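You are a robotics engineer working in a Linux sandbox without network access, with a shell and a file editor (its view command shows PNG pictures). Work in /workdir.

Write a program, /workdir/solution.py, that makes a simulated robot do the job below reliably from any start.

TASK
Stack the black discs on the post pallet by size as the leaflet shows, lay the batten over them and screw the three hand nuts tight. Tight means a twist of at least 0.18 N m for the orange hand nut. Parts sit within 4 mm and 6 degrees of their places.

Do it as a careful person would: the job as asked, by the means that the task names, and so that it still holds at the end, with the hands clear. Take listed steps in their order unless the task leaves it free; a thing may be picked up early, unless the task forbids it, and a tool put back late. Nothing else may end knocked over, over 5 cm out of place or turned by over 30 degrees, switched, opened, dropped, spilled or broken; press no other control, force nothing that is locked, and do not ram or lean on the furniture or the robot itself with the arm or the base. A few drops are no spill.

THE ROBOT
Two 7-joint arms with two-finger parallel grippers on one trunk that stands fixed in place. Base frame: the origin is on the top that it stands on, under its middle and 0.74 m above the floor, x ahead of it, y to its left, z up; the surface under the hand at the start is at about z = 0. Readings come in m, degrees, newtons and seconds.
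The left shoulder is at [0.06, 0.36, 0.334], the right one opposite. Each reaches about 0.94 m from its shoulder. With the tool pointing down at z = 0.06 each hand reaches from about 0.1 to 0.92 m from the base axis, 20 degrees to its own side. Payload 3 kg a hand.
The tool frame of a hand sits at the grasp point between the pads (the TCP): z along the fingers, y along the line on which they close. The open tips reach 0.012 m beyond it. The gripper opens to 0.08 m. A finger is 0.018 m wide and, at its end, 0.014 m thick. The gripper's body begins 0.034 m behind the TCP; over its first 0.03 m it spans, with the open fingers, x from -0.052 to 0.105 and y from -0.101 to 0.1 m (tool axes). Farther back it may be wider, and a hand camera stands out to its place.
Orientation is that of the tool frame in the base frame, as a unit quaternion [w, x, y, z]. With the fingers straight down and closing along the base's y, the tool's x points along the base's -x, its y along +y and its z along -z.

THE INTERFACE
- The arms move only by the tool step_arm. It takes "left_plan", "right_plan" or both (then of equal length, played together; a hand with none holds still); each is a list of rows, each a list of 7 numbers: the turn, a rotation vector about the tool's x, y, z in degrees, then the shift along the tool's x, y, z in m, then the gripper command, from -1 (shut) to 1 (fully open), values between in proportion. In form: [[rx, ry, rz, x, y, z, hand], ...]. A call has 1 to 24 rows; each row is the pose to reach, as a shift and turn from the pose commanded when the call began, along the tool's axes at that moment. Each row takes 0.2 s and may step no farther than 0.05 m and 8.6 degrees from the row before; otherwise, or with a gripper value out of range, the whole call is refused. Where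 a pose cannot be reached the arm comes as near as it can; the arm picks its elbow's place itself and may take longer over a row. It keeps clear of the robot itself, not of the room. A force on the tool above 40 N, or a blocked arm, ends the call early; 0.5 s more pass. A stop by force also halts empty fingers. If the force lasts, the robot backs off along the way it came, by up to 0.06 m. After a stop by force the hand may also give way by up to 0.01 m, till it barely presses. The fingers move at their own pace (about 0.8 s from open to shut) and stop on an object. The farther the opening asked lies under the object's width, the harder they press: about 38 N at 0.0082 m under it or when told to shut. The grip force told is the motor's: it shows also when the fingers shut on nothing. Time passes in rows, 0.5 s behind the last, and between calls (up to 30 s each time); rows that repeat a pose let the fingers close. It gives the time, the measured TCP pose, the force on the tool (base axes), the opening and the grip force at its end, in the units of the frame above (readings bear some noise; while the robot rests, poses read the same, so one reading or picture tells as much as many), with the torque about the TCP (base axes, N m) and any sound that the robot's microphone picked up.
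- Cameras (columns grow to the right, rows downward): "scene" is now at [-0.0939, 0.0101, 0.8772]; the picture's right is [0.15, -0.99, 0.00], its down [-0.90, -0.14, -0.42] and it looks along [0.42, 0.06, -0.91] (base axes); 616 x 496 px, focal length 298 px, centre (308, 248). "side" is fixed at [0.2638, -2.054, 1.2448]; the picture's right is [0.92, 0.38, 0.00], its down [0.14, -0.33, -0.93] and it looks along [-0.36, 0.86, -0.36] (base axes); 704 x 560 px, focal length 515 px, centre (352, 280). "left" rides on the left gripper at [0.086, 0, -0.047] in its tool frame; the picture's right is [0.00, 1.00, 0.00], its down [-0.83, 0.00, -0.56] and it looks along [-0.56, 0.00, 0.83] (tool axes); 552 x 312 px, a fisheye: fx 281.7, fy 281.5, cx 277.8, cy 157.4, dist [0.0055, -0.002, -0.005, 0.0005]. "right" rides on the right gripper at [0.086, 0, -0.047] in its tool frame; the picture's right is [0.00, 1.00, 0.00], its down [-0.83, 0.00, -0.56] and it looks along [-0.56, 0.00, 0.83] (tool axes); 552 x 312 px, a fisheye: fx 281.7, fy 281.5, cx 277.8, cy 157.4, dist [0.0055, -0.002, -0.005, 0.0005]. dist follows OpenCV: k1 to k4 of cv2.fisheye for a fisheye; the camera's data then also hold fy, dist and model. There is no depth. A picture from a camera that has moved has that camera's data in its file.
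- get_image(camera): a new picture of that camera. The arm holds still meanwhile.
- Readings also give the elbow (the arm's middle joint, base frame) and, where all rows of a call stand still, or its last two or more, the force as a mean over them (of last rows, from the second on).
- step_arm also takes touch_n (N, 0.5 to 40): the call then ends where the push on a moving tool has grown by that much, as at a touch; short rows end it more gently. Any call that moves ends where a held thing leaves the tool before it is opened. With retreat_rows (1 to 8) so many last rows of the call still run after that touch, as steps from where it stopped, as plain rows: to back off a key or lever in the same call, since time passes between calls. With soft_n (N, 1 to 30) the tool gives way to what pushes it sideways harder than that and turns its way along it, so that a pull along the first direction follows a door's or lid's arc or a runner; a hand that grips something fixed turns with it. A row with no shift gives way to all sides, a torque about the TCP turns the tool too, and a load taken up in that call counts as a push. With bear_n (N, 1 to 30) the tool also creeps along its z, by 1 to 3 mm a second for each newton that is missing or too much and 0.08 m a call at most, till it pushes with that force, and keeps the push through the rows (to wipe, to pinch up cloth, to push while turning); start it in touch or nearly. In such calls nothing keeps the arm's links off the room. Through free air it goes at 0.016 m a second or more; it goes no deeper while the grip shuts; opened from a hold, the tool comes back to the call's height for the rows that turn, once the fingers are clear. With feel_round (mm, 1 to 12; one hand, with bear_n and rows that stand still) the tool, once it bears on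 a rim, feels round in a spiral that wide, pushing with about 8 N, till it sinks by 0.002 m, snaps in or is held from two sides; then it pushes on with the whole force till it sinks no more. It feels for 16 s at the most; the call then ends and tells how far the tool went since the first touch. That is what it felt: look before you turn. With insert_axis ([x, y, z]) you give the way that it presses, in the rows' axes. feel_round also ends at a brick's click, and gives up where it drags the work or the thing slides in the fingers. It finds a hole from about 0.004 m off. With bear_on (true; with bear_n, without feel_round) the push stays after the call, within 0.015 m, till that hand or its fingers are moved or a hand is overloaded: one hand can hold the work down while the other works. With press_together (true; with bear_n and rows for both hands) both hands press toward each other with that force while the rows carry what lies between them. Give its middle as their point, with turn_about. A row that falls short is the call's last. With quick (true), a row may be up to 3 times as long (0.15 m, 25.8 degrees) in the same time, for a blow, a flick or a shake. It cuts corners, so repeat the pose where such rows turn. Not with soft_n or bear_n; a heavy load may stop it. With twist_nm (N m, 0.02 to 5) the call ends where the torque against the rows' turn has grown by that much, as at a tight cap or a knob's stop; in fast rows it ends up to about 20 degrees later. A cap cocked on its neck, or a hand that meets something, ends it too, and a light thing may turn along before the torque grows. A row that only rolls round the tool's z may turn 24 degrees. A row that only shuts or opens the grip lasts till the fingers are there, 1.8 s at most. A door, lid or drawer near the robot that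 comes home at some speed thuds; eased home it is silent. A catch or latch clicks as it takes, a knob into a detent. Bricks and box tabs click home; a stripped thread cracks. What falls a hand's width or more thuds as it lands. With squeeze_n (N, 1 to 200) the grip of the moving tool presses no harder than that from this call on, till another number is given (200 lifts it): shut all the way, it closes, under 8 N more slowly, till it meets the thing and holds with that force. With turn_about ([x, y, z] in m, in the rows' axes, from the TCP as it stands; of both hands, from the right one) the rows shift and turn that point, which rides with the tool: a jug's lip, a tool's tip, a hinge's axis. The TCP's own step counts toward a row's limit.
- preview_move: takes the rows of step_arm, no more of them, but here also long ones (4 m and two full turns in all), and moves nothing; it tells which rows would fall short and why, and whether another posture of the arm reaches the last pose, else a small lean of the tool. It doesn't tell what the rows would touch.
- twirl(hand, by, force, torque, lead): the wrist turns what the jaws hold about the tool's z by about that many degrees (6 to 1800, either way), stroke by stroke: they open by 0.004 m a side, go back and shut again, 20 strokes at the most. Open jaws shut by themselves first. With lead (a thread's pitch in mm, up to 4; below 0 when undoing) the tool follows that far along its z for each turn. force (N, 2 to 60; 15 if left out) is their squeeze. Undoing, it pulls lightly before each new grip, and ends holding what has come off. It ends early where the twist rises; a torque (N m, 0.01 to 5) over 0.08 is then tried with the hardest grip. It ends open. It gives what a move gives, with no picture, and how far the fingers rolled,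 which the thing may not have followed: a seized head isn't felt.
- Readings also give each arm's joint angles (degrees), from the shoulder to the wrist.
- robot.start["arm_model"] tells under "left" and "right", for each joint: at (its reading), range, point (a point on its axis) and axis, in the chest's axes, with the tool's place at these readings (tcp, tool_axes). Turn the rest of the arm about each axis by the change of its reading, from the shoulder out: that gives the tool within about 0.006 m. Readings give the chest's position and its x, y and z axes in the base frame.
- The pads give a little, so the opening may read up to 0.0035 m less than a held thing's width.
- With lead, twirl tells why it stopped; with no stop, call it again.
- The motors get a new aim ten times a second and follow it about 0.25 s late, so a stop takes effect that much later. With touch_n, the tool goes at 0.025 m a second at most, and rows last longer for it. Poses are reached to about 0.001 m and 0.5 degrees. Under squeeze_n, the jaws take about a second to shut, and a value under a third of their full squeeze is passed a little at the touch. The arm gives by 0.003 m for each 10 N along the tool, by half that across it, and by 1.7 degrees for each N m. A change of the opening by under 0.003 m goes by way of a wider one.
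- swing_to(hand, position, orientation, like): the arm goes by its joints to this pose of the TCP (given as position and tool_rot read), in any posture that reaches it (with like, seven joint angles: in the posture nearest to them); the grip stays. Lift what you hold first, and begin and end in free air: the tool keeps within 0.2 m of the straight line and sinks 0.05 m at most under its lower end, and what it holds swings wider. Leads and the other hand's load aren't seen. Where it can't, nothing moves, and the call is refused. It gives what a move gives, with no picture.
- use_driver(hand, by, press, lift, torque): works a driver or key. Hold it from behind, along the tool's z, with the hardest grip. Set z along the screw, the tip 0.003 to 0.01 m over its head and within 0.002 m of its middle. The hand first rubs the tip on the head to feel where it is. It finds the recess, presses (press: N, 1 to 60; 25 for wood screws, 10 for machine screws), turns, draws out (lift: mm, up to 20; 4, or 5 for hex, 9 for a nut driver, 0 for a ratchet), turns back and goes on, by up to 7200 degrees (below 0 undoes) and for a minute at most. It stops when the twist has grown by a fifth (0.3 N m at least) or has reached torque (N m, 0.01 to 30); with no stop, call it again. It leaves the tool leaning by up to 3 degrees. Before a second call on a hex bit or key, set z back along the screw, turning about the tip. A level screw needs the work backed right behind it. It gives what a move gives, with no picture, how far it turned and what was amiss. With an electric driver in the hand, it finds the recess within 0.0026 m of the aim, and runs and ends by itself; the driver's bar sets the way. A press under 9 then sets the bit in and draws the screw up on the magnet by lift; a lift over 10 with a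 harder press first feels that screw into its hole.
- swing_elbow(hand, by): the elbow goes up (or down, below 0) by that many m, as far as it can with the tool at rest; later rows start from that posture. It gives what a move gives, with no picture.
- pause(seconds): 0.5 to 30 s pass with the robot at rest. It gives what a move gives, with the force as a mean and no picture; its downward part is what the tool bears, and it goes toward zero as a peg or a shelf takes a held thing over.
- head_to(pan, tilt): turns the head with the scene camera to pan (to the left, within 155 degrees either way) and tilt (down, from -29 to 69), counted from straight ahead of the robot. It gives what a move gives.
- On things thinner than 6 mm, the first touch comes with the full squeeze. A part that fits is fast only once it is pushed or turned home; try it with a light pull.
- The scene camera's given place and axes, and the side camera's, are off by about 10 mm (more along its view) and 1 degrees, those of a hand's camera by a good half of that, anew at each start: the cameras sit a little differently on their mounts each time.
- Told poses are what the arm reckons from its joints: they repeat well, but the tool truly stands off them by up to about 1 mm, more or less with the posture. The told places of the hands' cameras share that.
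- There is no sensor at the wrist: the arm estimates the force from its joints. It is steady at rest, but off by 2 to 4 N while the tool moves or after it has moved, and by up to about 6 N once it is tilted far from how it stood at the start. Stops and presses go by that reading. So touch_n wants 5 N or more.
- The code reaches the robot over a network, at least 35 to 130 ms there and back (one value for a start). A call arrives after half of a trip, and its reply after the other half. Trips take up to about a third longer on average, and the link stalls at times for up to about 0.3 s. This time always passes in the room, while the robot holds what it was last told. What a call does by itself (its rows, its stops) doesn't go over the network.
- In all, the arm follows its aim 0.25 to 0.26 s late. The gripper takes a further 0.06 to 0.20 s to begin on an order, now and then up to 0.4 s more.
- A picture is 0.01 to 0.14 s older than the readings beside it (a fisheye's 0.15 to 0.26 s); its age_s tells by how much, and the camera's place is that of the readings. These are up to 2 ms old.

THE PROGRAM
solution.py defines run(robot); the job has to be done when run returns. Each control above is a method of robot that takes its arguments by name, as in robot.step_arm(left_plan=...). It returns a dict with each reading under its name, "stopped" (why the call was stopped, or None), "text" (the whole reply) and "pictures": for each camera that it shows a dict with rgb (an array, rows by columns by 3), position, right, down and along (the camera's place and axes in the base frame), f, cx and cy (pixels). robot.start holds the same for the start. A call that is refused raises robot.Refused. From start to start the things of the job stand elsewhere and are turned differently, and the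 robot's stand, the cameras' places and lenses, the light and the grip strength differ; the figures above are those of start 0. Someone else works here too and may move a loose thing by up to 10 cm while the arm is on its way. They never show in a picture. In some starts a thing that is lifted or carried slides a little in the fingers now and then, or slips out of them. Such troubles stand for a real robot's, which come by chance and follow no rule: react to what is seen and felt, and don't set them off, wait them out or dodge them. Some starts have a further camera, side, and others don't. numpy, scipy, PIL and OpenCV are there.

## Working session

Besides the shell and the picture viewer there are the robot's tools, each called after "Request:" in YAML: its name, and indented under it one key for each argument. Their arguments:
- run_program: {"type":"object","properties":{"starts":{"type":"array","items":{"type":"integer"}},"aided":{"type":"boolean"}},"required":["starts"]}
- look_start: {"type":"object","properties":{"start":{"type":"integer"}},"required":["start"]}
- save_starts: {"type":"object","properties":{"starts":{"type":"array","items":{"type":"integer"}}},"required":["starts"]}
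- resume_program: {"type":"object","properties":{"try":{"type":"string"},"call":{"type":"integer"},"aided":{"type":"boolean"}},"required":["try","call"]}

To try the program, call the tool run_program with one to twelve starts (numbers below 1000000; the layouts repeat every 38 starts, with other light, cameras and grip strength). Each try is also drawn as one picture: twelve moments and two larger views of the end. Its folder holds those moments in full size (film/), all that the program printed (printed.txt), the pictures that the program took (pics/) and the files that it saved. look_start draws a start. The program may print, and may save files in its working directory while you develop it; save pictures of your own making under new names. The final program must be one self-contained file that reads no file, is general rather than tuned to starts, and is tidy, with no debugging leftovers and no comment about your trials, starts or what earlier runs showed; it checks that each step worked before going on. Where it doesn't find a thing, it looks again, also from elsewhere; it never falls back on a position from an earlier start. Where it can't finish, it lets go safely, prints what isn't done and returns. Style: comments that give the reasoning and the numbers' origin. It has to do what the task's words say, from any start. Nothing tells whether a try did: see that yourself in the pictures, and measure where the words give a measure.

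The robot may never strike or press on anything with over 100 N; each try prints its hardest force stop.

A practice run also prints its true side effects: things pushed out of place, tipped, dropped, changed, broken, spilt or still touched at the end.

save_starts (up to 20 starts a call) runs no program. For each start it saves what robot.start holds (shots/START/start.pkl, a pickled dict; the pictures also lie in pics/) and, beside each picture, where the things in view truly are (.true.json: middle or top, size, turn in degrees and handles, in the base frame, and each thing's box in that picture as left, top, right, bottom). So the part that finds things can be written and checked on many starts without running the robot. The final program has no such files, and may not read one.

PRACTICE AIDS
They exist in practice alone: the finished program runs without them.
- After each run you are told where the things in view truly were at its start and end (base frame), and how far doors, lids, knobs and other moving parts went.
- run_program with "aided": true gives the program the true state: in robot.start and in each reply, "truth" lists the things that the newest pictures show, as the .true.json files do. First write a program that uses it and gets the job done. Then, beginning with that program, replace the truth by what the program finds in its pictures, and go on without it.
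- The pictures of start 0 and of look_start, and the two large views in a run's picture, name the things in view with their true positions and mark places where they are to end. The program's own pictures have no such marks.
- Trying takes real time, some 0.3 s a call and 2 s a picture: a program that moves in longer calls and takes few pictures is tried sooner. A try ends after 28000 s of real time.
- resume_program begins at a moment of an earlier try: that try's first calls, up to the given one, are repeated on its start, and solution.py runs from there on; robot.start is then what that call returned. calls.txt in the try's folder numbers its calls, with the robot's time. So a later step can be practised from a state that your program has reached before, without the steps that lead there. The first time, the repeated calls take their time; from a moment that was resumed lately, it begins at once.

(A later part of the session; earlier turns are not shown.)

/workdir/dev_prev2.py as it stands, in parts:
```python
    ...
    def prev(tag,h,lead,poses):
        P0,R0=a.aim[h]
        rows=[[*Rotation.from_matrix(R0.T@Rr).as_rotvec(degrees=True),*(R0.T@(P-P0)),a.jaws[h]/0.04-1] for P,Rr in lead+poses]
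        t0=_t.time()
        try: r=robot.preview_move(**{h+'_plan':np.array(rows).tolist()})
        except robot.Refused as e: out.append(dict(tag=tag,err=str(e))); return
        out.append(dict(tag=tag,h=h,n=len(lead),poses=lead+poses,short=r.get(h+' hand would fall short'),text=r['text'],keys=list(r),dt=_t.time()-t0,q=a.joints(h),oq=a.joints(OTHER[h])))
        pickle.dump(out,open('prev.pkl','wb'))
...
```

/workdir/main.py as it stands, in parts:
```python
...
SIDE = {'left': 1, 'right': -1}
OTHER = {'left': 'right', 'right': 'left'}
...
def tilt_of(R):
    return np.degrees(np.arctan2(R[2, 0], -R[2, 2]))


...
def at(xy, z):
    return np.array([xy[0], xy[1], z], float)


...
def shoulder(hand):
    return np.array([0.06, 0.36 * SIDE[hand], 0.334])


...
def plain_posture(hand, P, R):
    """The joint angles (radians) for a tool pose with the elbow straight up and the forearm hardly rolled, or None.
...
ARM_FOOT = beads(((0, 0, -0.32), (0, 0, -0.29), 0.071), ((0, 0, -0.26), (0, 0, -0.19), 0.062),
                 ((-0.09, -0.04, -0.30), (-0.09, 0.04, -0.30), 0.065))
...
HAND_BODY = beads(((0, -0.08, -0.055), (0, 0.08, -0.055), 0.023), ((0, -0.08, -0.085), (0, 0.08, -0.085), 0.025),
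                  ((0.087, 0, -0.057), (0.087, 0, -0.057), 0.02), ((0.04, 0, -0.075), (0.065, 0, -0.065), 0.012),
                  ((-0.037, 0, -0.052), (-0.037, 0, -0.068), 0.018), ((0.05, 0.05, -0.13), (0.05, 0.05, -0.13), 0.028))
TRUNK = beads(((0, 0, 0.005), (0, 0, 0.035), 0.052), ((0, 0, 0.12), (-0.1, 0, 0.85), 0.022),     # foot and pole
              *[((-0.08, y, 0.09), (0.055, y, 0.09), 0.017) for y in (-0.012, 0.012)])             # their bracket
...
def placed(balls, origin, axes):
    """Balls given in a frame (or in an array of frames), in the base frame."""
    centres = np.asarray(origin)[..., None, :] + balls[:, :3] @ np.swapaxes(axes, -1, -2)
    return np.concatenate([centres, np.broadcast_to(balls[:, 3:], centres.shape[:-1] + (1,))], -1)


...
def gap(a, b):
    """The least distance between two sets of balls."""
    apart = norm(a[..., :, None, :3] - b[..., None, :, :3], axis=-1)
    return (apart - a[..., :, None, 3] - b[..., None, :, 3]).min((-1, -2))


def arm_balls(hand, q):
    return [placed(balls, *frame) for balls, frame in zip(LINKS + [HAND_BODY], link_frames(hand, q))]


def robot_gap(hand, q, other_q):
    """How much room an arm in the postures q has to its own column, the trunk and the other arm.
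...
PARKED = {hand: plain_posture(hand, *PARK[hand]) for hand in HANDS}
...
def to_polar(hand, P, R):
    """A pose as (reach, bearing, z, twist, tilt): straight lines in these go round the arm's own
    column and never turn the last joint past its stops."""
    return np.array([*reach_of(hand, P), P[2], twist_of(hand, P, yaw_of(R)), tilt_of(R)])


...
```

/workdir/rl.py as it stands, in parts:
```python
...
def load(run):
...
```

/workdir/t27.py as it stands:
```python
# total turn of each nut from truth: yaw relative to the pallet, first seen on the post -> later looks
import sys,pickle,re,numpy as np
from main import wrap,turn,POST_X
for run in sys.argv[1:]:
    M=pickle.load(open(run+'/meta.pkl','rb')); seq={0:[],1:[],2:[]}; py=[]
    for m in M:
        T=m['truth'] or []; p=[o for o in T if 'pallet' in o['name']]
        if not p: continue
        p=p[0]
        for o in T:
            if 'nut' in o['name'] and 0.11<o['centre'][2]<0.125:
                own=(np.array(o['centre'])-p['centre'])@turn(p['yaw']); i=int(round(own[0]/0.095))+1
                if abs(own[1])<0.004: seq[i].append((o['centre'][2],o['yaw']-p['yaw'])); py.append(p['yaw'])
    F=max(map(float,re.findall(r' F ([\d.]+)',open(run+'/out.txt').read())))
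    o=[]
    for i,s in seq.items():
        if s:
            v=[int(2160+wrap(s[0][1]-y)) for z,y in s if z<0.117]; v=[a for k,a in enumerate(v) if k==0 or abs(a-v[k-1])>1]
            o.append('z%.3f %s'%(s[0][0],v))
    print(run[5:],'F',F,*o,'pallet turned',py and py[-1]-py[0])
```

Request:
run_program:
  starts: [1,2,3,4]
  aided: true

```text
start 1: the program crashed; ended at 57 s after 76 calls; force stops 0; side effects: none; picture: runs/033_start1/film.png
truly, at the start (base frame, m): post pallet middle [0.365, -0.002, 0.062], turned -85.0 degrees; large black disc middle [0.127, 0.227, 0.01], turned -127.0 degrees; large black disc middle [0.395, -0.278, 0.01], turned 71.0 degrees; large black disc middle [0.52, 0.164, 0.01], turned -96.0 degrees; medium black disc middle [0.29, -0.225, 0.008], turned -122.0 degrees; medium black disc middle [0.427, 0.234, 0.008], turned 37.0 degrees; medium black disc middle [0.522, -0.326, 0.008], turned -167.0 degrees; small black disc middle [0.291, 0.282, 0.006], turned 150.0 degrees; small black disc middle [0.311, -0.346, 0.006], turned 3.0 degrees; small black disc middle [0.528, -0.161, 0.006], turned -104.0 degrees; small black disc middle [0.399, 0.367, 0.006], turned -97.0 degrees; small black disc middle [0.519, -0.487, 0.006], turned -172.0 degrees; clamp batten middle [0.139, 0.005, 0.006], turned 84.0 degrees; orange hand nut middle [0.207, -0.161, 0.008], turned 75.0 degrees; orange hand nut middle [0.086, -0.186, 0.008], turned -60.0 degrees; orange hand nut middle [0.268, 0.201, 0.008], turned 143.0 degrees
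truly, at the end (base frame, m): post pallet middle [0.365, -0.002, 0.062], turned -85.0 degrees; large black disc middle [0.127, 0.227, 0.01], turned -127.0 degrees; large black disc middle [0.395, -0.278, 0.01], turned 71.0 degrees; large black disc middle [0.52, 0.164, 0.01], turned -96.0 degrees; medium black disc middle [0.29, -0.225, 0.008], turned -122.0 degrees; medium black disc middle [0.427, 0.234, 0.008], turned 37.0 degrees; medium black disc middle [0.522, -0.326, 0.008], turned -167.0 degrees; medium black disc middle [0.315, 0.393, 0.008], turned 73.0 degrees; small black disc middle [0.291, 0.282, 0.006], turned 150.0 degrees; small black disc middle [0.311, -0.346, 0.006], turned 3.0 degrees; small black disc middle [0.528, -0.161, 0.006], turned -104.0 degrees; small black disc middle [0.399, 0.367, 0.006], turned -97.0 degrees; small black disc middle [0.519, -0.487, 0.006], turned -172.0 degrees; clamp batten middle [0.139, 0.005, 0.006], turned 84.0 degrees
Traceback (most recent call last):
  File "solution.py", line 1841, in run
    a.travel(h,*from_polar(h,(0.34,bearing,0.36,0,30)),[]); a.straighten(h)
    ~~~~~~~~^^^^^^^^^^^^^^^^^^^^^^^^^^^^^^^^^^^^^^^^^^^^^^
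  File "solution.py", line 532, in travel
    self.go(hand, way)
    ~~~~~~~^^^^^^^^^^^
  File "solution.py", line 518, in go
    raise Setback('no free way for the %s hand' % hand)
<run_path>.Setback: no free way for the left hand

start 2: the program crashed; ended at 83 s after 126 calls; force stops 0; side effects: none; picture: runs/033_start2/film.png
truly, at the start (base frame, m): post pallet middle [0.417, 0.097, 0.062], turned -76.0 degrees; large black disc middle [0.251, 0.439, 0.01], turned -72.0 degrees; large black disc middle [0.383, -0.125, 0.01], turned 85.0 degrees; large black disc middle [0.488, 0.332, 0.01], turned -73.0 degrees; medium black disc middle [0.272, -0.13, 0.008], turned 8.0 degrees; medium black disc middle [0.363, 0.345, 0.008], turned 75.0 degrees; medium black disc middle [0.555, -0.199, 0.008], turned 79.0 degrees; small black disc middle [0.415, 0.469, 0.006], turned 34.0 degrees; small black disc middle [0.212, -0.225, 0.006], turned 80.0 degrees; small black disc middle [0.469, -0.118, 0.006], turned -121.0 degrees; small black disc middle [0.594, 0.417, 0.006], turned -104.0 degrees; small black disc middle [0.401, -0.269, 0.006], turned -99.0 degrees; clamp batten middle [0.158, 0.166, 0.006], turned 48.0 degrees; orange hand nut middle [0.248, -0.031, 0.008], turned 84.0 degrees; orange hand nut middle [0.287, -0.208, 0.008], turned 163.0 degrees; leaflet middle [0.673, 0.12, 0.133], turned -90.0 degrees
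truly, at the end (base frame, m): post pallet middle [0.417, 0.097, 0.062], turned -76.0 degrees; large black disc middle [0.251, 0.439, 0.01], turned -72.0 degrees; large black disc middle [0.383, -0.125, 0.01], turned 85.0 degrees; large black disc middle [0.488, 0.332, 0.01], turned -73.0 degrees; medium black disc middle [0.272, -0.13, 0.008], turned 8.0 degrees; medium black disc middle [0.363, 0.345, 0.008], turned 75.0 degrees; medium black disc middle [0.555, -0.199, 0.008], turned 79.0 degrees; medium black disc middle [0.256, 0.584, 0.008], turned -5.0 degrees; small black disc middle [0.415, 0.469, 0.006], turned 34.0 degrees; small black disc middle [0.212, -0.225, 0.006], turned 80.0 degrees; small black disc middle [0.469, -0.118, 0.006], turned -121.0 degrees; small black disc middle [0.594, 0.417, 0.006], turned -104.0 degrees; small black disc middle [0.401, -0.269, 0.006], turned -99.0 degrees; clamp batten middle [0.158, 0.166, 0.006], turned 48.0 degrees; orange hand nut middle [0.248, -0.031, 0.008], turned 84.0 degrees; orange hand nut middle [0.287, -0.208, 0.008], turned 163.0 degrees
Traceback (most recent call last):
  File "solution.py", line 1841, in run
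    a.travel(h,*from_polar(h,(0.34,bearing,0.36,0,30)),[]); a.straighten(h)
    ~~~~~~~~^^^^^^^^^^^^^^^^^^^^^^^^^^^^^^^^^^^^^^^^^^^^^^
  File "solution.py", line 532, in travel
    self.go(hand, way)
    ~~~~~~~^^^^^^^^^^^
  File "solution.py", line 518, in go
    raise Setback('no free way for the %s hand' % hand)
<run_path>.Setback: no free way for the right hand

start 3: the program ran to its end; ended at 92 s after 167 calls; force stops 0; side effects: none; picture: runs/033_start3/film.png
truly, at the start (base frame, m): post pallet middle [0.38, 0.1, 0.062], turned -90.0 degrees; large black disc middle [0.372, -0.144, 0.01], turned -43.0 degrees; large black disc middle [0.509, 0.256, 0.01], turned 91.0 degrees; medium black disc middle [0.242, -0.208, 0.008], turned 62.0 degrees; medium black disc middle [0.419, 0.314, 0.008], turned 157.0 degrees; medium black disc middle [0.551, -0.219, 0.008], turned 107.0 degrees; small black disc middle [0.402, 0.411, 0.006], turned -179.0 degrees; small black disc middle [0.443, -0.24, 0.006], turned -132.0 degrees; small black disc middle [0.47, -0.143, 0.006], turned 3.0 degrees; small black disc middle [0.469, 0.458, 0.006], turned 158.0 degrees; small black disc middle [0.364, -0.422, 0.006], turned 60.0 degrees; clamp batten middle [0.145, 0.111, 0.006], turned -107.0 degrees; orange hand nut middle [0.268, -0.088, 0.008], turned -107.0 degrees; leaflet middle [0.659, 0.065, 0.133], turned -89.0 degrees
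truly, at the end (base frame, m): post pallet middle [0.38, 0.1, 0.062], turned -90.0 degrees; large black disc middle [0.372, -0.144, 0.01], turned -43.0 degrees; large black disc middle [0.509, 0.256, 0.01], turned 91.0 degrees; medium black disc middle [0.419, 0.314, 0.008], turned 157.0 degrees; medium black disc middle [0.551, -0.219, 0.008], turned 107.0 degrees; small black disc middle [0.402, 0.411, 0.006], turned -179.0 degrees; small black disc middle [0.443, -0.24, 0.006], turned -132.0 degrees; small black disc middle [0.47, -0.143, 0.006], turned 3.0 degrees; small black disc middle [0.469, 0.458, 0.006], turned 158.0 degrees; clamp batten middle [0.145, 0.111, 0.006], turned -107.0 degrees

start 4: the program crashed; ended at 90 s after 140 calls; force stops 0; side effects: none; picture: runs/033_start4/film.png
truly, at the start (base frame, m): post pallet middle [0.376, 0.121, 0.062], turned -90.0 degrees; large black disc middle [0.288, 0.502, 0.01], turned -113.0 degrees; large black disc middle [0.391, -0.137, 0.01], turned -148.0 degrees; large black disc middle [0.473, 0.352, 0.01], turned 171.0 degrees; medium black disc middle [0.168, -0.175, 0.008], turned 21.0 degrees; medium black disc middle [0.392, 0.331, 0.008], turned 163.0 degrees; medium black disc middle [0.543, -0.235, 0.008], turned 25.0 degrees; medium black disc middle [0.396, 0.559, 0.008], turned 110.0 degrees; small black disc middle [0.371, 0.431, 0.006], turned 110.0 degrees; small black disc middle [0.387, -0.225, 0.006], turned -126.0 degrees; small black disc middle [0.492, -0.147, 0.006], turned -167.0 degrees; small black disc middle [0.573, 0.422, 0.006], turned -19.0 degrees; small black disc middle [0.239, -0.261, 0.006], turned -68.0 degrees; clamp batten middle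 [0.227, 0.167, 0.006], turned -73.0 degrees; orange hand nut middle [0.253, -0.076, 0.008], turned 35.0 degrees; orange hand nut middle [0.313, -0.093, 0.008], turned 155.0 degrees
truly, at the end (base frame, m): post pallet middle [0.376, 0.121, 0.062], turned -90.0 degrees; large black disc middle [0.288, 0.502, 0.01], turned -113.0 degrees; large black disc middle [0.391, -0.137, 0.01], turned -148.0 degrees; large black disc middle [0.473, 0.352, 0.01], turned 171.0 degrees; medium black disc middle [0.168, -0.175, 0.008], turned 21.0 degrees; medium black disc middle [0.392, 0.331, 0.008], turned 163.0 degrees; medium black disc middle [0.543, -0.235, 0.008], turned 25.0 degrees; medium black disc middle [0.396, 0.559, 0.008], turned 110.0 degrees; small black disc middle [0.371, 0.431, 0.006], turned 110.0 degrees; small black disc middle [0.387, -0.225, 0.006], turned -126.0 degrees; small black disc middle [0.492, -0.147, 0.006], turned -167.0 degrees; small black disc middle [0.573, 0.422, 0.006], turned -19.0 degrees; small black disc middle [0.239, -0.261, 0.006], turned -68.0 degrees; clamp batten middle [0.227, 0.167, 0.006], turned -73.0 degrees; orange hand nut middle [0.253, -0.076, 0.008], turned 35.0 degrees; orange hand nut middle [0.313, -0.093, 0.008], turned 155.0 degrees
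Traceback (most recent call last):
  File "solution.py", line 1841, in run
    a.travel(h,*from_polar(h,(0.34,bearing,0.36,0,30)),[]); a.straighten(h)
    ~~~~~~~~^^^^^^^^^^^^^^^^^^^^^^^^^^^^^^^^^^^^^^^^^^^^^^
  File "solution.py", line 532, in travel
    self.go(hand, way)
    ~~~~~~~^^^^^^^^^^^
  File "solution.py", line 518, in go
    raise Setback('no free way for the %s hand' % hand)
<run_path>.Setback: no free way for the left hand
```

```bash
cd /workdir; cat > t44.py <<'E'
from main import *
import pickle,glob,re
np.set_printoptions(precision=3,suppress=True,linewidth=200)
D=[d for f in sorted(glob.glob('runs/033_*/prev.pkl')) for d in pickle.load(open(f,'rb'))]
S=[]
for d in D:
    if 'err' in d: continue
    m=re.search(r'\(row (\d+): ([^;]*);(?: short by ([\d.]+) m)?',d['short'] or '')
    if not m: S.append(dict(d,why=None)); continue
    i=int(m[1])-1
    if i<=d['n']: S.append(dict(d,why='early '+m[2])); continue
    P,R=d['poses'][i]; P0=d['poses'][i-1][0]; u=(P0-P)/norm(P0-P)
    S.append(dict(d,why=m[2],P=P+u*min(float(m[3]),norm(P0-P)),R=R,by=float(m[3])))
if __name__=='__main__':
    import collections
    print(len(D),collections.Counter((s['tag'],s['why']) for s in S),np.mean([s['dt'] for s in S]))
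    for tag in ('other','own'):
        rows=[]
        for s in S:
            if s['tag']!=tag or 'P' not in s or 'body' not in s['why']: continue
            h=s['h']; q=plain_posture(h,s['P'],s['R'])
            col=shoulder(OTHER[h] if tag=='other' else h)
            B=placed(HAND_BODY,s['P'],s['R']); dist=norm(B[:,:2]-col[:2],axis=1)-B[:,3]; k=dist.argmin()
            rows.append((SIDE[h],np.degrees(np.arctan2(*(B[k,:2]-col[:2])[::-1]))*SIDE[h],s['P'][2],tilt_of(s['R']),norm(s['P'][:2]-col[:2]),dist[k],*HAND_BODY[k,:3],B[k,2],np.nan if q is None else robot_gap(h,q,PARKED[OTHER[h]]),s['by']))
        rows=np.array(rows); print(tag,len(rows)); print('gap pct',np.nanpercentile(rows[:,10],[0,10,50,90,100]))
        print(rows[np.argsort(-np.nan_to_num(rows[:,10],nan=-1))][:22])
E
python3 t44.py
```

```text
390 Counter({('own', "the arm would meet the robot's body"): 132, ('other', "the arm would meet the robot's body"): 113, ('other', 'the arm would meet the other arm'): 70, ('own', 'joint 4 at its end (1 is at the shoulder)'): 34, ('other', 'early the arm is stretched'): 22, ('own', "early the arm would meet the robot's body"): 13, ('other', "early the arm would meet the robot's body"): 4, ('own', 'joint 2, 4 at its end (1 is at the shoulder)'): 1, ('other', 'joint 1, 2 at its end (1 is at the shoulder)'): 1}) 1.0473252999476896
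other 113
gap pct [-0.047 -0.009  0.007  0.012  0.016]
[[  1.    -16.092   0.16  -25.      0.135   0.103   0.      0.08   -0.055   0.21    0.016   0.005]
 [  1.     45.468   0.11   30.      0.184   0.107   0.     -0.08   -0.055   0.158   0.016   0.004]
 [ -1.     60.496   0.11  -25.      0.195   0.104   0.     -0.08   -0.055   0.16    0.014   0.005]
 [  1.      8.21    0.018  15.      0.209   0.106   0.      0.08   -0.085   0.1     0.014   0.009]
 [  1.     57.021   0.06    0.      0.184   0.106   0.      0.08   -0.085   0.145   0.014   0.004]
 [ -1.     39.253   0.11  -15.      0.17    0.104   0.     -0.08   -0.055   0.163   0.014   0.013]
 [  1.     28.41    0.11  -15.      0.16    0.104   0.      0.08   -0.055   0.163   0.013   0.01 ]
 [ -1.     54.798   0.06    0.      0.205   0.105   0.     -0.08   -0.085   0.145   0.013   0.005]
 [  1.     67.174   0.11  -15.      0.144   0.103   0.     -0.08   -0.055   0.163   0.013   0.004]
 [  1.     15.467   0.11    0.      0.195   0.1     0.     -0.08   -0.085   0.195   0.012   0.005]
 [  1.     48.954   0.06    0.      0.208   0.104   0.     -0.08   -0.085   0.145   0.012   0.008]
 [ -1.     66.235   0.06    0.      0.189   0.104   0.      0.08   -0.085   0.145   0.012   0.009]
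 [ -1.     47.473   0.018   0.      0.2     0.109   0.087   0.     -0.057   0.075   0.012   0.01 ]
 [  1.     46.702   0.11    0.      0.2     0.1     0.      0.08   -0.085   0.195   0.012   0.011]
 [  1.     36.581   0.11   15.      0.196   0.102   0.      0.08   -0.055   0.163   0.012   0.006]
 [ -1.     47.87    0.018 -25.      0.215   0.103   0.     -0.08   -0.085   0.095   0.012   0.005]
 [  1.     48.813   0.018  30.      0.22    0.104   0.     -0.08   -0.085   0.092   0.011   0.013]
 [ -1.      5.791   0.018  15.      0.208   0.103   0.     -0.08   -0.085   0.1     0.011   0.008]
 [ -1.     17.807   0.11  -25.      0.14    0.109   0.     -0.08   -0.055   0.16    0.011   0.01 ]
 [  1.     35.48    0.06   15.      0.21    0.103   0.     -0.08   -0.085   0.142   0.011   0.01 ]
 [  1.     43.113   0.11    0.      0.2     0.099   0.      0.08   -0.085   0.195   0.011   0.011]
 [  1.      8.331   0.11    0.      0.184   0.1     0.      0.08   -0.085   0.195   0.011   0.004]]
own 132
gap pct [-0.03  -0.008  0.009  0.02   0.031]
[[ -1.    -13.873   0.044  55.      0.14    0.118   0.087   0.     -0.057   0.148   0.031   0.004]
 [  1.    -35.243   0.066  55.      0.136   0.113   0.087   0.     -0.057   0.17    0.029   0.01 ]
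 [ -1.      1.326   0.066  55.      0.136   0.113   0.087   0.     -0.057   0.17    0.028   0.008]
 [  1.    -27.376   0.044  55.      0.148   0.118   0.      0.08   -0.055   0.075   0.025   0.005]
 [ -1.     14.326   0.06   50.      0.139   0.11    0.      0.08   -0.055   0.095   0.024   0.003]
 [  1.    -39.123   0.044  55.      0.133   0.11    0.087   0.     -0.057   0.148   0.023   0.004]
 [ -1.    -54.063   0.06   45.      0.164   0.108   0.      0.08   -0.055   0.099   0.021   0.009]
 [ -1.    -10.207   0.038  45.      0.143   0.108   0.087   0.     -0.057   0.14    0.021   0.008]
 [ -1.    -10.42    0.06   50.      0.136   0.106   0.087   0.     -0.057   0.163   0.02    0.007]
 [  1.    -35.805   0.06   50.      0.136   0.106   0.087   0.     -0.057   0.163   0.02    0.01 ]
 [  1.    -80.509   0.066  55.      0.164   0.107   0.     -0.08   -0.055   0.097   0.02    0.008]
 [  1.     -3.395   0.066  55.      0.147   0.106   0.     -0.08   -0.055   0.097   0.019   0.004]
 [  1.    -62.961   0.06   45.      0.14    0.104   0.087   0.     -0.057   0.162   0.019   0.004]
 [ -1.     61.857   0.06   50.      0.133   0.104   0.087   0.     -0.057   0.163   0.018   0.004]
 [ -1.     41.671   0.06   50.      0.146   0.103   0.     -0.08   -0.055   0.095   0.017   0.003]
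 [ -1.      7.799   0.044  55.      0.127   0.104   0.087   0.     -0.057   0.148   0.017   0.005]
 [  1.    -54.464   0.018  45.      0.136   0.102   0.087   0.     -0.057   0.12    0.015   0.007]
 [  1.    -34.376   0.018  40.      0.143   0.101   0.087   0.     -0.057   0.118   0.014   0.007]
 [  1.    -19.874   0.024  55.      0.136   0.11    0.      0.08   -0.055   0.055   0.014   0.008]
 [  1.    -44.645   0.018  50.      0.129   0.1     0.087   0.     -0.057   0.121   0.014   0.009]
 [  1.    -43.263   0.024  55.      0.122   0.099   0.087   0.     -0.057   0.128   0.014   0.009]
 [  1.    -59.454   0.024  55.      0.122   0.099   0.087   0.     -0.057   0.128   0.014   0.009]]
```

```bash
cd /workdir && cat > t45.py <<'E'
from t44 import *
X=[]
for d in D:
    m=re.search(r'\(row (\d+): ([^;]*);',d.get('short') or '')
    if not m: continue
    i=int(m[1])-1
    if i<=d['n'] or 'meet' not in m[2]: continue
    h=d['h']; qs=[plain_posture(h,*d['poses'][k]) for k in (i-1,i)]
    if any(q is None for q in qs): continue
    X.append((d['tag'],m[2][19:],h,np.array(qs),d['poses'][i]))
if __name__=='__main__':
  for tag,why in sorted({x[:2] for x in X}):
    Y=[x for x in X if x[:2]==(tag,why)]; G=np.array([robot_gap(x[2],x[3],PARKED[OTHER[x[2]]]) for x in Y])
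    print(tag,why,len(Y),'ok',np.percentile(G[:,0],[0,10,50,90,100]),'fail',np.percentile(G[:,1],[0,10,50,90,100]))
    for k in np.argsort(-G[:,1])[:8]:
        x=Y[k]; h=x[2]; links=arm_balls(h,x[3][1]); o=OTHER[h] if tag=='other' else h
        oth=[placed(ARM_FOOT,shoulder(o),np.eye(3))]+(arm_balls(o,PARKED[o]) if tag=='other' else links[:2])
        g=np.array([[gap(a,b) for b in oth] for a in links[4:]]); i,j=np.unravel_index(g.argmin(),g.shape)
        print('   ',G[k],h,to_polar(h,*x[4]),'link',i+4,'vs',j-1)
E
python3 t45.py
```

```text
other the other arm 70 ok [-0.041 -0.027 -0.015 -0.002  0.016] fail [-0.049 -0.036 -0.024 -0.011  0.009]
    [0.015 0.009] right [   0.589   81.951    0.16  -167.483    0.   ] link 6 vs 1
    [0.016 0.008] left [  0.742 -72.785   0.018  91.356 -15.   ] link 5 vs 1
    [0.016 0.007] right [  0.59   83.487   0.16   27.677 -25.   ] link 6 vs 0
    [0.015 0.006] right [ 0.578 81.715  0.16  24.129  0.   ] link 6 vs 0
    [0.012 0.002] right [   0.551   84.4      0.16  -136.13   -15.   ] link 6 vs 0
    [ 0.007 -0.002] right [ 0.544 86.563  0.11  38.732 15.   ] link 6 vs 0
    [ 0.006 -0.002] right [ 0.608 80.061  0.16   8.688  0.   ] link 6 vs 0
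    [-0.003 -0.012] left [  0.683 -74.729   0.06  -37.702  15.   ] link 5 vs 1
other the robot's body 102 ok [-0.049 -0.009  0.009  0.016  0.02 ] fail [-0.048 -0.017 -0.     0.006  0.012]
    [0.017 0.012] left [   0.684  -79.782    0.16  -120.064  -25.   ] link 6 vs 1
    [0.02  0.011] left [  0.555 -83.568   0.11   83.777  30.   ] link 6 vs -1
    [0.02  0.011] left [  0.544 -86.501   0.06  -65.487   0.   ] link 6 vs -1
    [0.017 0.009] left [  0.654 -79.66    0.11  -27.905 -15.   ] link 6 vs -1
    [0.018 0.009] left [   0.653  -76.006    0.11  -132.49     0.   ] link 6 vs -1
    [0.018 0.008] right [  0.535  85.856   0.11  -94.303 -25.   ] link 6 vs -1
    [0.017 0.008] right [   0.595   76.324    0.06  -163.783    0.   ] link 6 vs -1
    [0.016 0.007] left [  0.648 -75.216   0.11   37.036   0.   ] link 6 vs -1
own the robot's body 89 ok [-0.029 -0.009  0.009  0.021  0.034] fail [-0.037 -0.015  0.002  0.015  0.026]
    [0.034 0.026] right [ 0.136 13.     0.044 40.818 55.   ] link 6 vs -1
    [0.029 0.022] left [  0.129 -34.428   0.066  36.246  55.   ] link 6 vs -1
    [0.028 0.022] right [  0.129  -0.581   0.066 -32.666  55.   ] link 6 vs -1
    [0.027 0.021] left [  0.143 -64.323   0.044  52.008  55.   ] link 6 vs -1
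    [0.027 0.021] right [  0.136 -53.051   0.06  -50.595  50.   ] link 6 vs -1
    [0.026 0.019] left [  0.129 -38.433   0.044  29.206  55.   ] link 6 vs -1
    [0.021 0.016] right [  0.157  21.328   0.06  -63.112  45.   ] link 6 vs -1
    [0.022 0.016] left [  0.143  34.784   0.066 -59.313  55.   ] link 6 vs -1
```

```bash
cd /workdir && cat > t46.py <<'E'
from t44 import *
from scipy.optimize import minimize
X=[]
for d in D:
    m=re.search(r'\(row (\d+): ([^;]*);',d.get('short') or '')
    if not m: continue
    i=int(m[1])-1
    if i<=d['n'] or 'body' not in m[2]: continue
    h=d['h']; col=at(shoulder(OTHER[h] if d['tag']=='other' else h),0)
    if gap(placed(HAND_BODY,*d['poses'][i]),TRUNK)<0.04: continue
    X.append((d['tag']=='own',[d['poses'][k][0]-col for k in (i-1,i)],d['poses'][i][1],SIDE[h]))
own=np.array([x[0] for x in X]); P=np.array([x[1] for x in X]); R=np.array([x[2] for x in X])
def seg(p,z0,z1,x0=0): return norm(p-np.stack([x0+0*p[...,0],0*p[...,0],p[...,2].clip(z0,z1)],-1),axis=-1)
def model(v):
    a,b,r1,cx,cz,r2,z0,z1,x0,r3,wz=v
    body=np.array([(0,y,b) for y in np.linspace(-a,a,9)]+[(cx,0,cz)]+[(0,0,z) for z in np.linspace(wz,-0.22,4)])
    pts=P[:,:,None]+np.einsum('nij,kj->nki',R,body)[:,None]
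    return seg(pts,z0,z1,x0)-np.array([r1]*9+[r2]+[r3]*4)
def res(v):
    g=model(v).min(-1); return np.concatenate([np.minimum(g[:,0],0),np.maximum(g[:,1],0),0.02*(g[:,0]+g[:,1])])*1000
if __name__=='__main__':
    v0=np.array([0.08,-0.065,0.13,0.087,-0.057,0.125,0.0,0.16,0,0.14,-0.13])
    r=least_squares(res,v0,loss='soft_l1',x_scale=0.01); print(len(X),r.x.round(4),r.cost)
    g=model(r.x); k=g[:,1].argmin(-1); g=g.min(-1)
    for o in (0,1): print('ok',np.percentile(g[own==o,0],[0,5,50,95,100]),'fail',np.percentile(g[own==o,1],[0,5,50,95,100]),np.bincount(k[own==o]))
E
python3 t46.py
```

```text
242 [ 0.078 -0.053  0.124  0.076 -0.077  0.129  0.     0.169  0.005  0.147 -0.059] 596.2539763152988
ok [-0.017 -0.004  0.005  0.014  0.086] fail [-0.026 -0.014 -0.005  0.004  0.078] [43  0  0  0  0  0  0  0 36 12 17  0  1  2]
ok [-0.02  -0.007  0.003  0.019  0.057] fail [-0.027 -0.014 -0.004  0.012  0.05 ] [ 13   0   0   0   0   0   0   0  16 102]
```

```bash
cd /workdir && grep -B8 -A14 "no free way" runs/032_start101/out.txt | grep -v locate | cut -c1-170; n=$(grep -n "did not come free" runs/032_start107/log.txt | head -1 | cut -d: -f1); sed -n "$((n-8)),$((n+6))p" runs/032_start107/log.txt | cut -c1-260; python3 t27.py runs/032_* 2>&1 | tail -12
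```

```text
444 678   slide -0.4 small d[-0.  -0.1] sw-1.4 like0.94 view0.67
451 688   shows small disc 5 True 
451 688 pick left batten [0.1246 0.1965] [  0.19 -62.86   0.02  58.53  30.  ] shift 
459 693   seen batten d[-1. -1.] sw0.2 like0.89 view0.46 w 0.0354 F 38.8
464 693 pick left batten [ 0.1812 -0.0379] [  0.43 -70.33   0.01  52.57   0.  ] final 
473 717   seen batten d[-0.6  0.2] sw-0.0 like0.81 view0.68 w 0.0354 F 39.2
473 717 PRINT put on the batten: no free way for the left hand
483 739   shows the batten False batten d[0. 0.] sw0.0 like0.00 view0.53
511 782 missing [0, 0, 0, 0, 0] []
511 782 strays [0, 0, 0, 0, 0] []
511 782 pick right batten [ 0.2176 -0.0389] [ 0.36 60.02  0.01 73.6   0.  ] final 
519 789   seen batten d[-1.6  0.4] sw0.1 like0.83 view0.67 w 0.0354 F 39.3
522 800   slide 0.3 batten d[-0.3  0.2] sw-0.2 like0.61 view0.24
531 814   shows the batten True batten d[-0.3  0.7] sw0.0 like0.95 view0.53
531 814 pick right nut [0.2392 0.0917] [ 0.49 68.36  0.02 53.36  0.  ] final 
539 818   seen nut d[-2.3 -0.6] sw0.3 like0.96 view1.00 w 0.0296 F 39.4
543 829   slide 0.5 nut d[ 0.1 -0.1] sw-0.5 like0.78 view0.71
[2.6] 633 1001.4 swing_to l {} [0.4003 0.0182 0.1603] F [-0.7, -1.9, -0.1] w 0.0385 [ 38   6   7 141  -1  34  25]  
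[2.8] 634 1003.7 step_arm l {'left_plan': 5} [0.4002 0.0166 0.0586] F [0.6, -1.8, 0.0] w 0.0385 [ 44  21   1 140  -2  20  26]  
[5.4] 635 1008.3 step_arm l {'left_plan': 20, 'touch_n': 7} [0.4    0.0169 0.0217] F [1.0, -1.9, 4.4] w 0.0385 [ 44  27   1 138  -2  15  26]  
[1.3] 636 1009.2 step_arm l {'left_plan': 2, 'touch_n': 7} [0.401  0.0168 0.0205] F [0.3, -0.5, 9.4] w 0.0381 [ 44  27   1 138  -2  15  26]  
[1.5] 637 1010.3 pause r {'seconds': 0.5} [-0.3892 -0.81    0.4203] F [1.3, -2.2, 2.3] w 0.0418 [-131   14   -5   88    1   79   -1]  
[2.0] 638 1012.2 step_arm l {'left_plan': 1} [0.4009 0.0168 0.0204] F [0.3, -2.2, -0.3] w 0.0522 [ 44  27   1 138  -2  15  26]  
[0.7] 639 1013.1 step_arm l {'left_plan': 2} [0.3999 0.0174 0.0543] F [-0.4, -3.0, -1.0] w 0.0522 [ 43  21   2 140  -2  19  26]  
[0.9] 640 1014.2 pause r {'seconds': 0.5} [-0.3892 -0.81    0.4203] F [0.9, -1.0, 0.6] w 0.0418 [-131   14   -5   88    1   79   -1]  
   # PRINT put on small disc 2: the left hand did not come free
[0.7] 641 1015.0 step_arm l {'left_plan': 1} [0.3999 0.0175 0.0617] F [-0.8, -2.1, -0.4] w 0.0522 [ 43  20   2 140  -2  20  26]  
[1.4] 642 1016.4 step_arm l {'left_plan': 4} [0.4003 0.0174 0.1595] F [-0.6, -1.4, -1.9] w 0.0522 [ 42   6   3 141   0  34  25]  
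[1.8] 643 1018.4 swing_to l {} [0.3984 0.1391 0.1905] F [0.1, -4.2, -1.2] w 0.0522 [ 35 -10  -2 154   0  36  25]  
[0.9] 644 1019.4 pause r {'seconds': 0.5} [-0.3893 -0.81    0.4203] F [0.3, 0.0, 0.1] w 0.0418 [-131   14   -5   87    1   79   -1]  
[1.8] 645 get_image l
   #   locate l 0.97 shift [-0.  -0.1] 0.0 yaw -99.0
032_start100 F 36.3 z0.121 [2206] z0.121 [2198, 2210] pallet turned -4.0
032_start101 F 39.4 z0.121 [2199] z0.121 [] z0.121 [2204] pallet turned 0.0
032_start102 F 23.7 z0.121 [2196, 2201] z0.121 [2203] pallet turned -2.0
032_start103 F 28.1 pallet turned []
032_start104 F 39.6 z0.121 [2199, 2202] z0.121 [] z0.121 [2202, 2205] pallet turned -2.0
032_start105 F 22.4 z0.121 [2202] z0.121 [2201] pallet turned -2.0
032_start106 F 20.6 z0.121 [] z0.121 [] pallet turned 1.0
032_start107 F 31.6 z0.121 [2206] z0.121 [2206, 2209] pallet turned -1.0
032_start108 F 34.8 z0.121 [2206] z0.121 [2202, 2205] pallet turned -1.0
032_start109 F 36.3 pallet turned []
032_start110 F 21.5 z0.121 [2201] z0.121 [2200, 2204] pallet turned -2.0
032_start111 F 45.5 z0.121 [2200, 2203] z0.121 [2196, 2204] pallet turned -1.0
```

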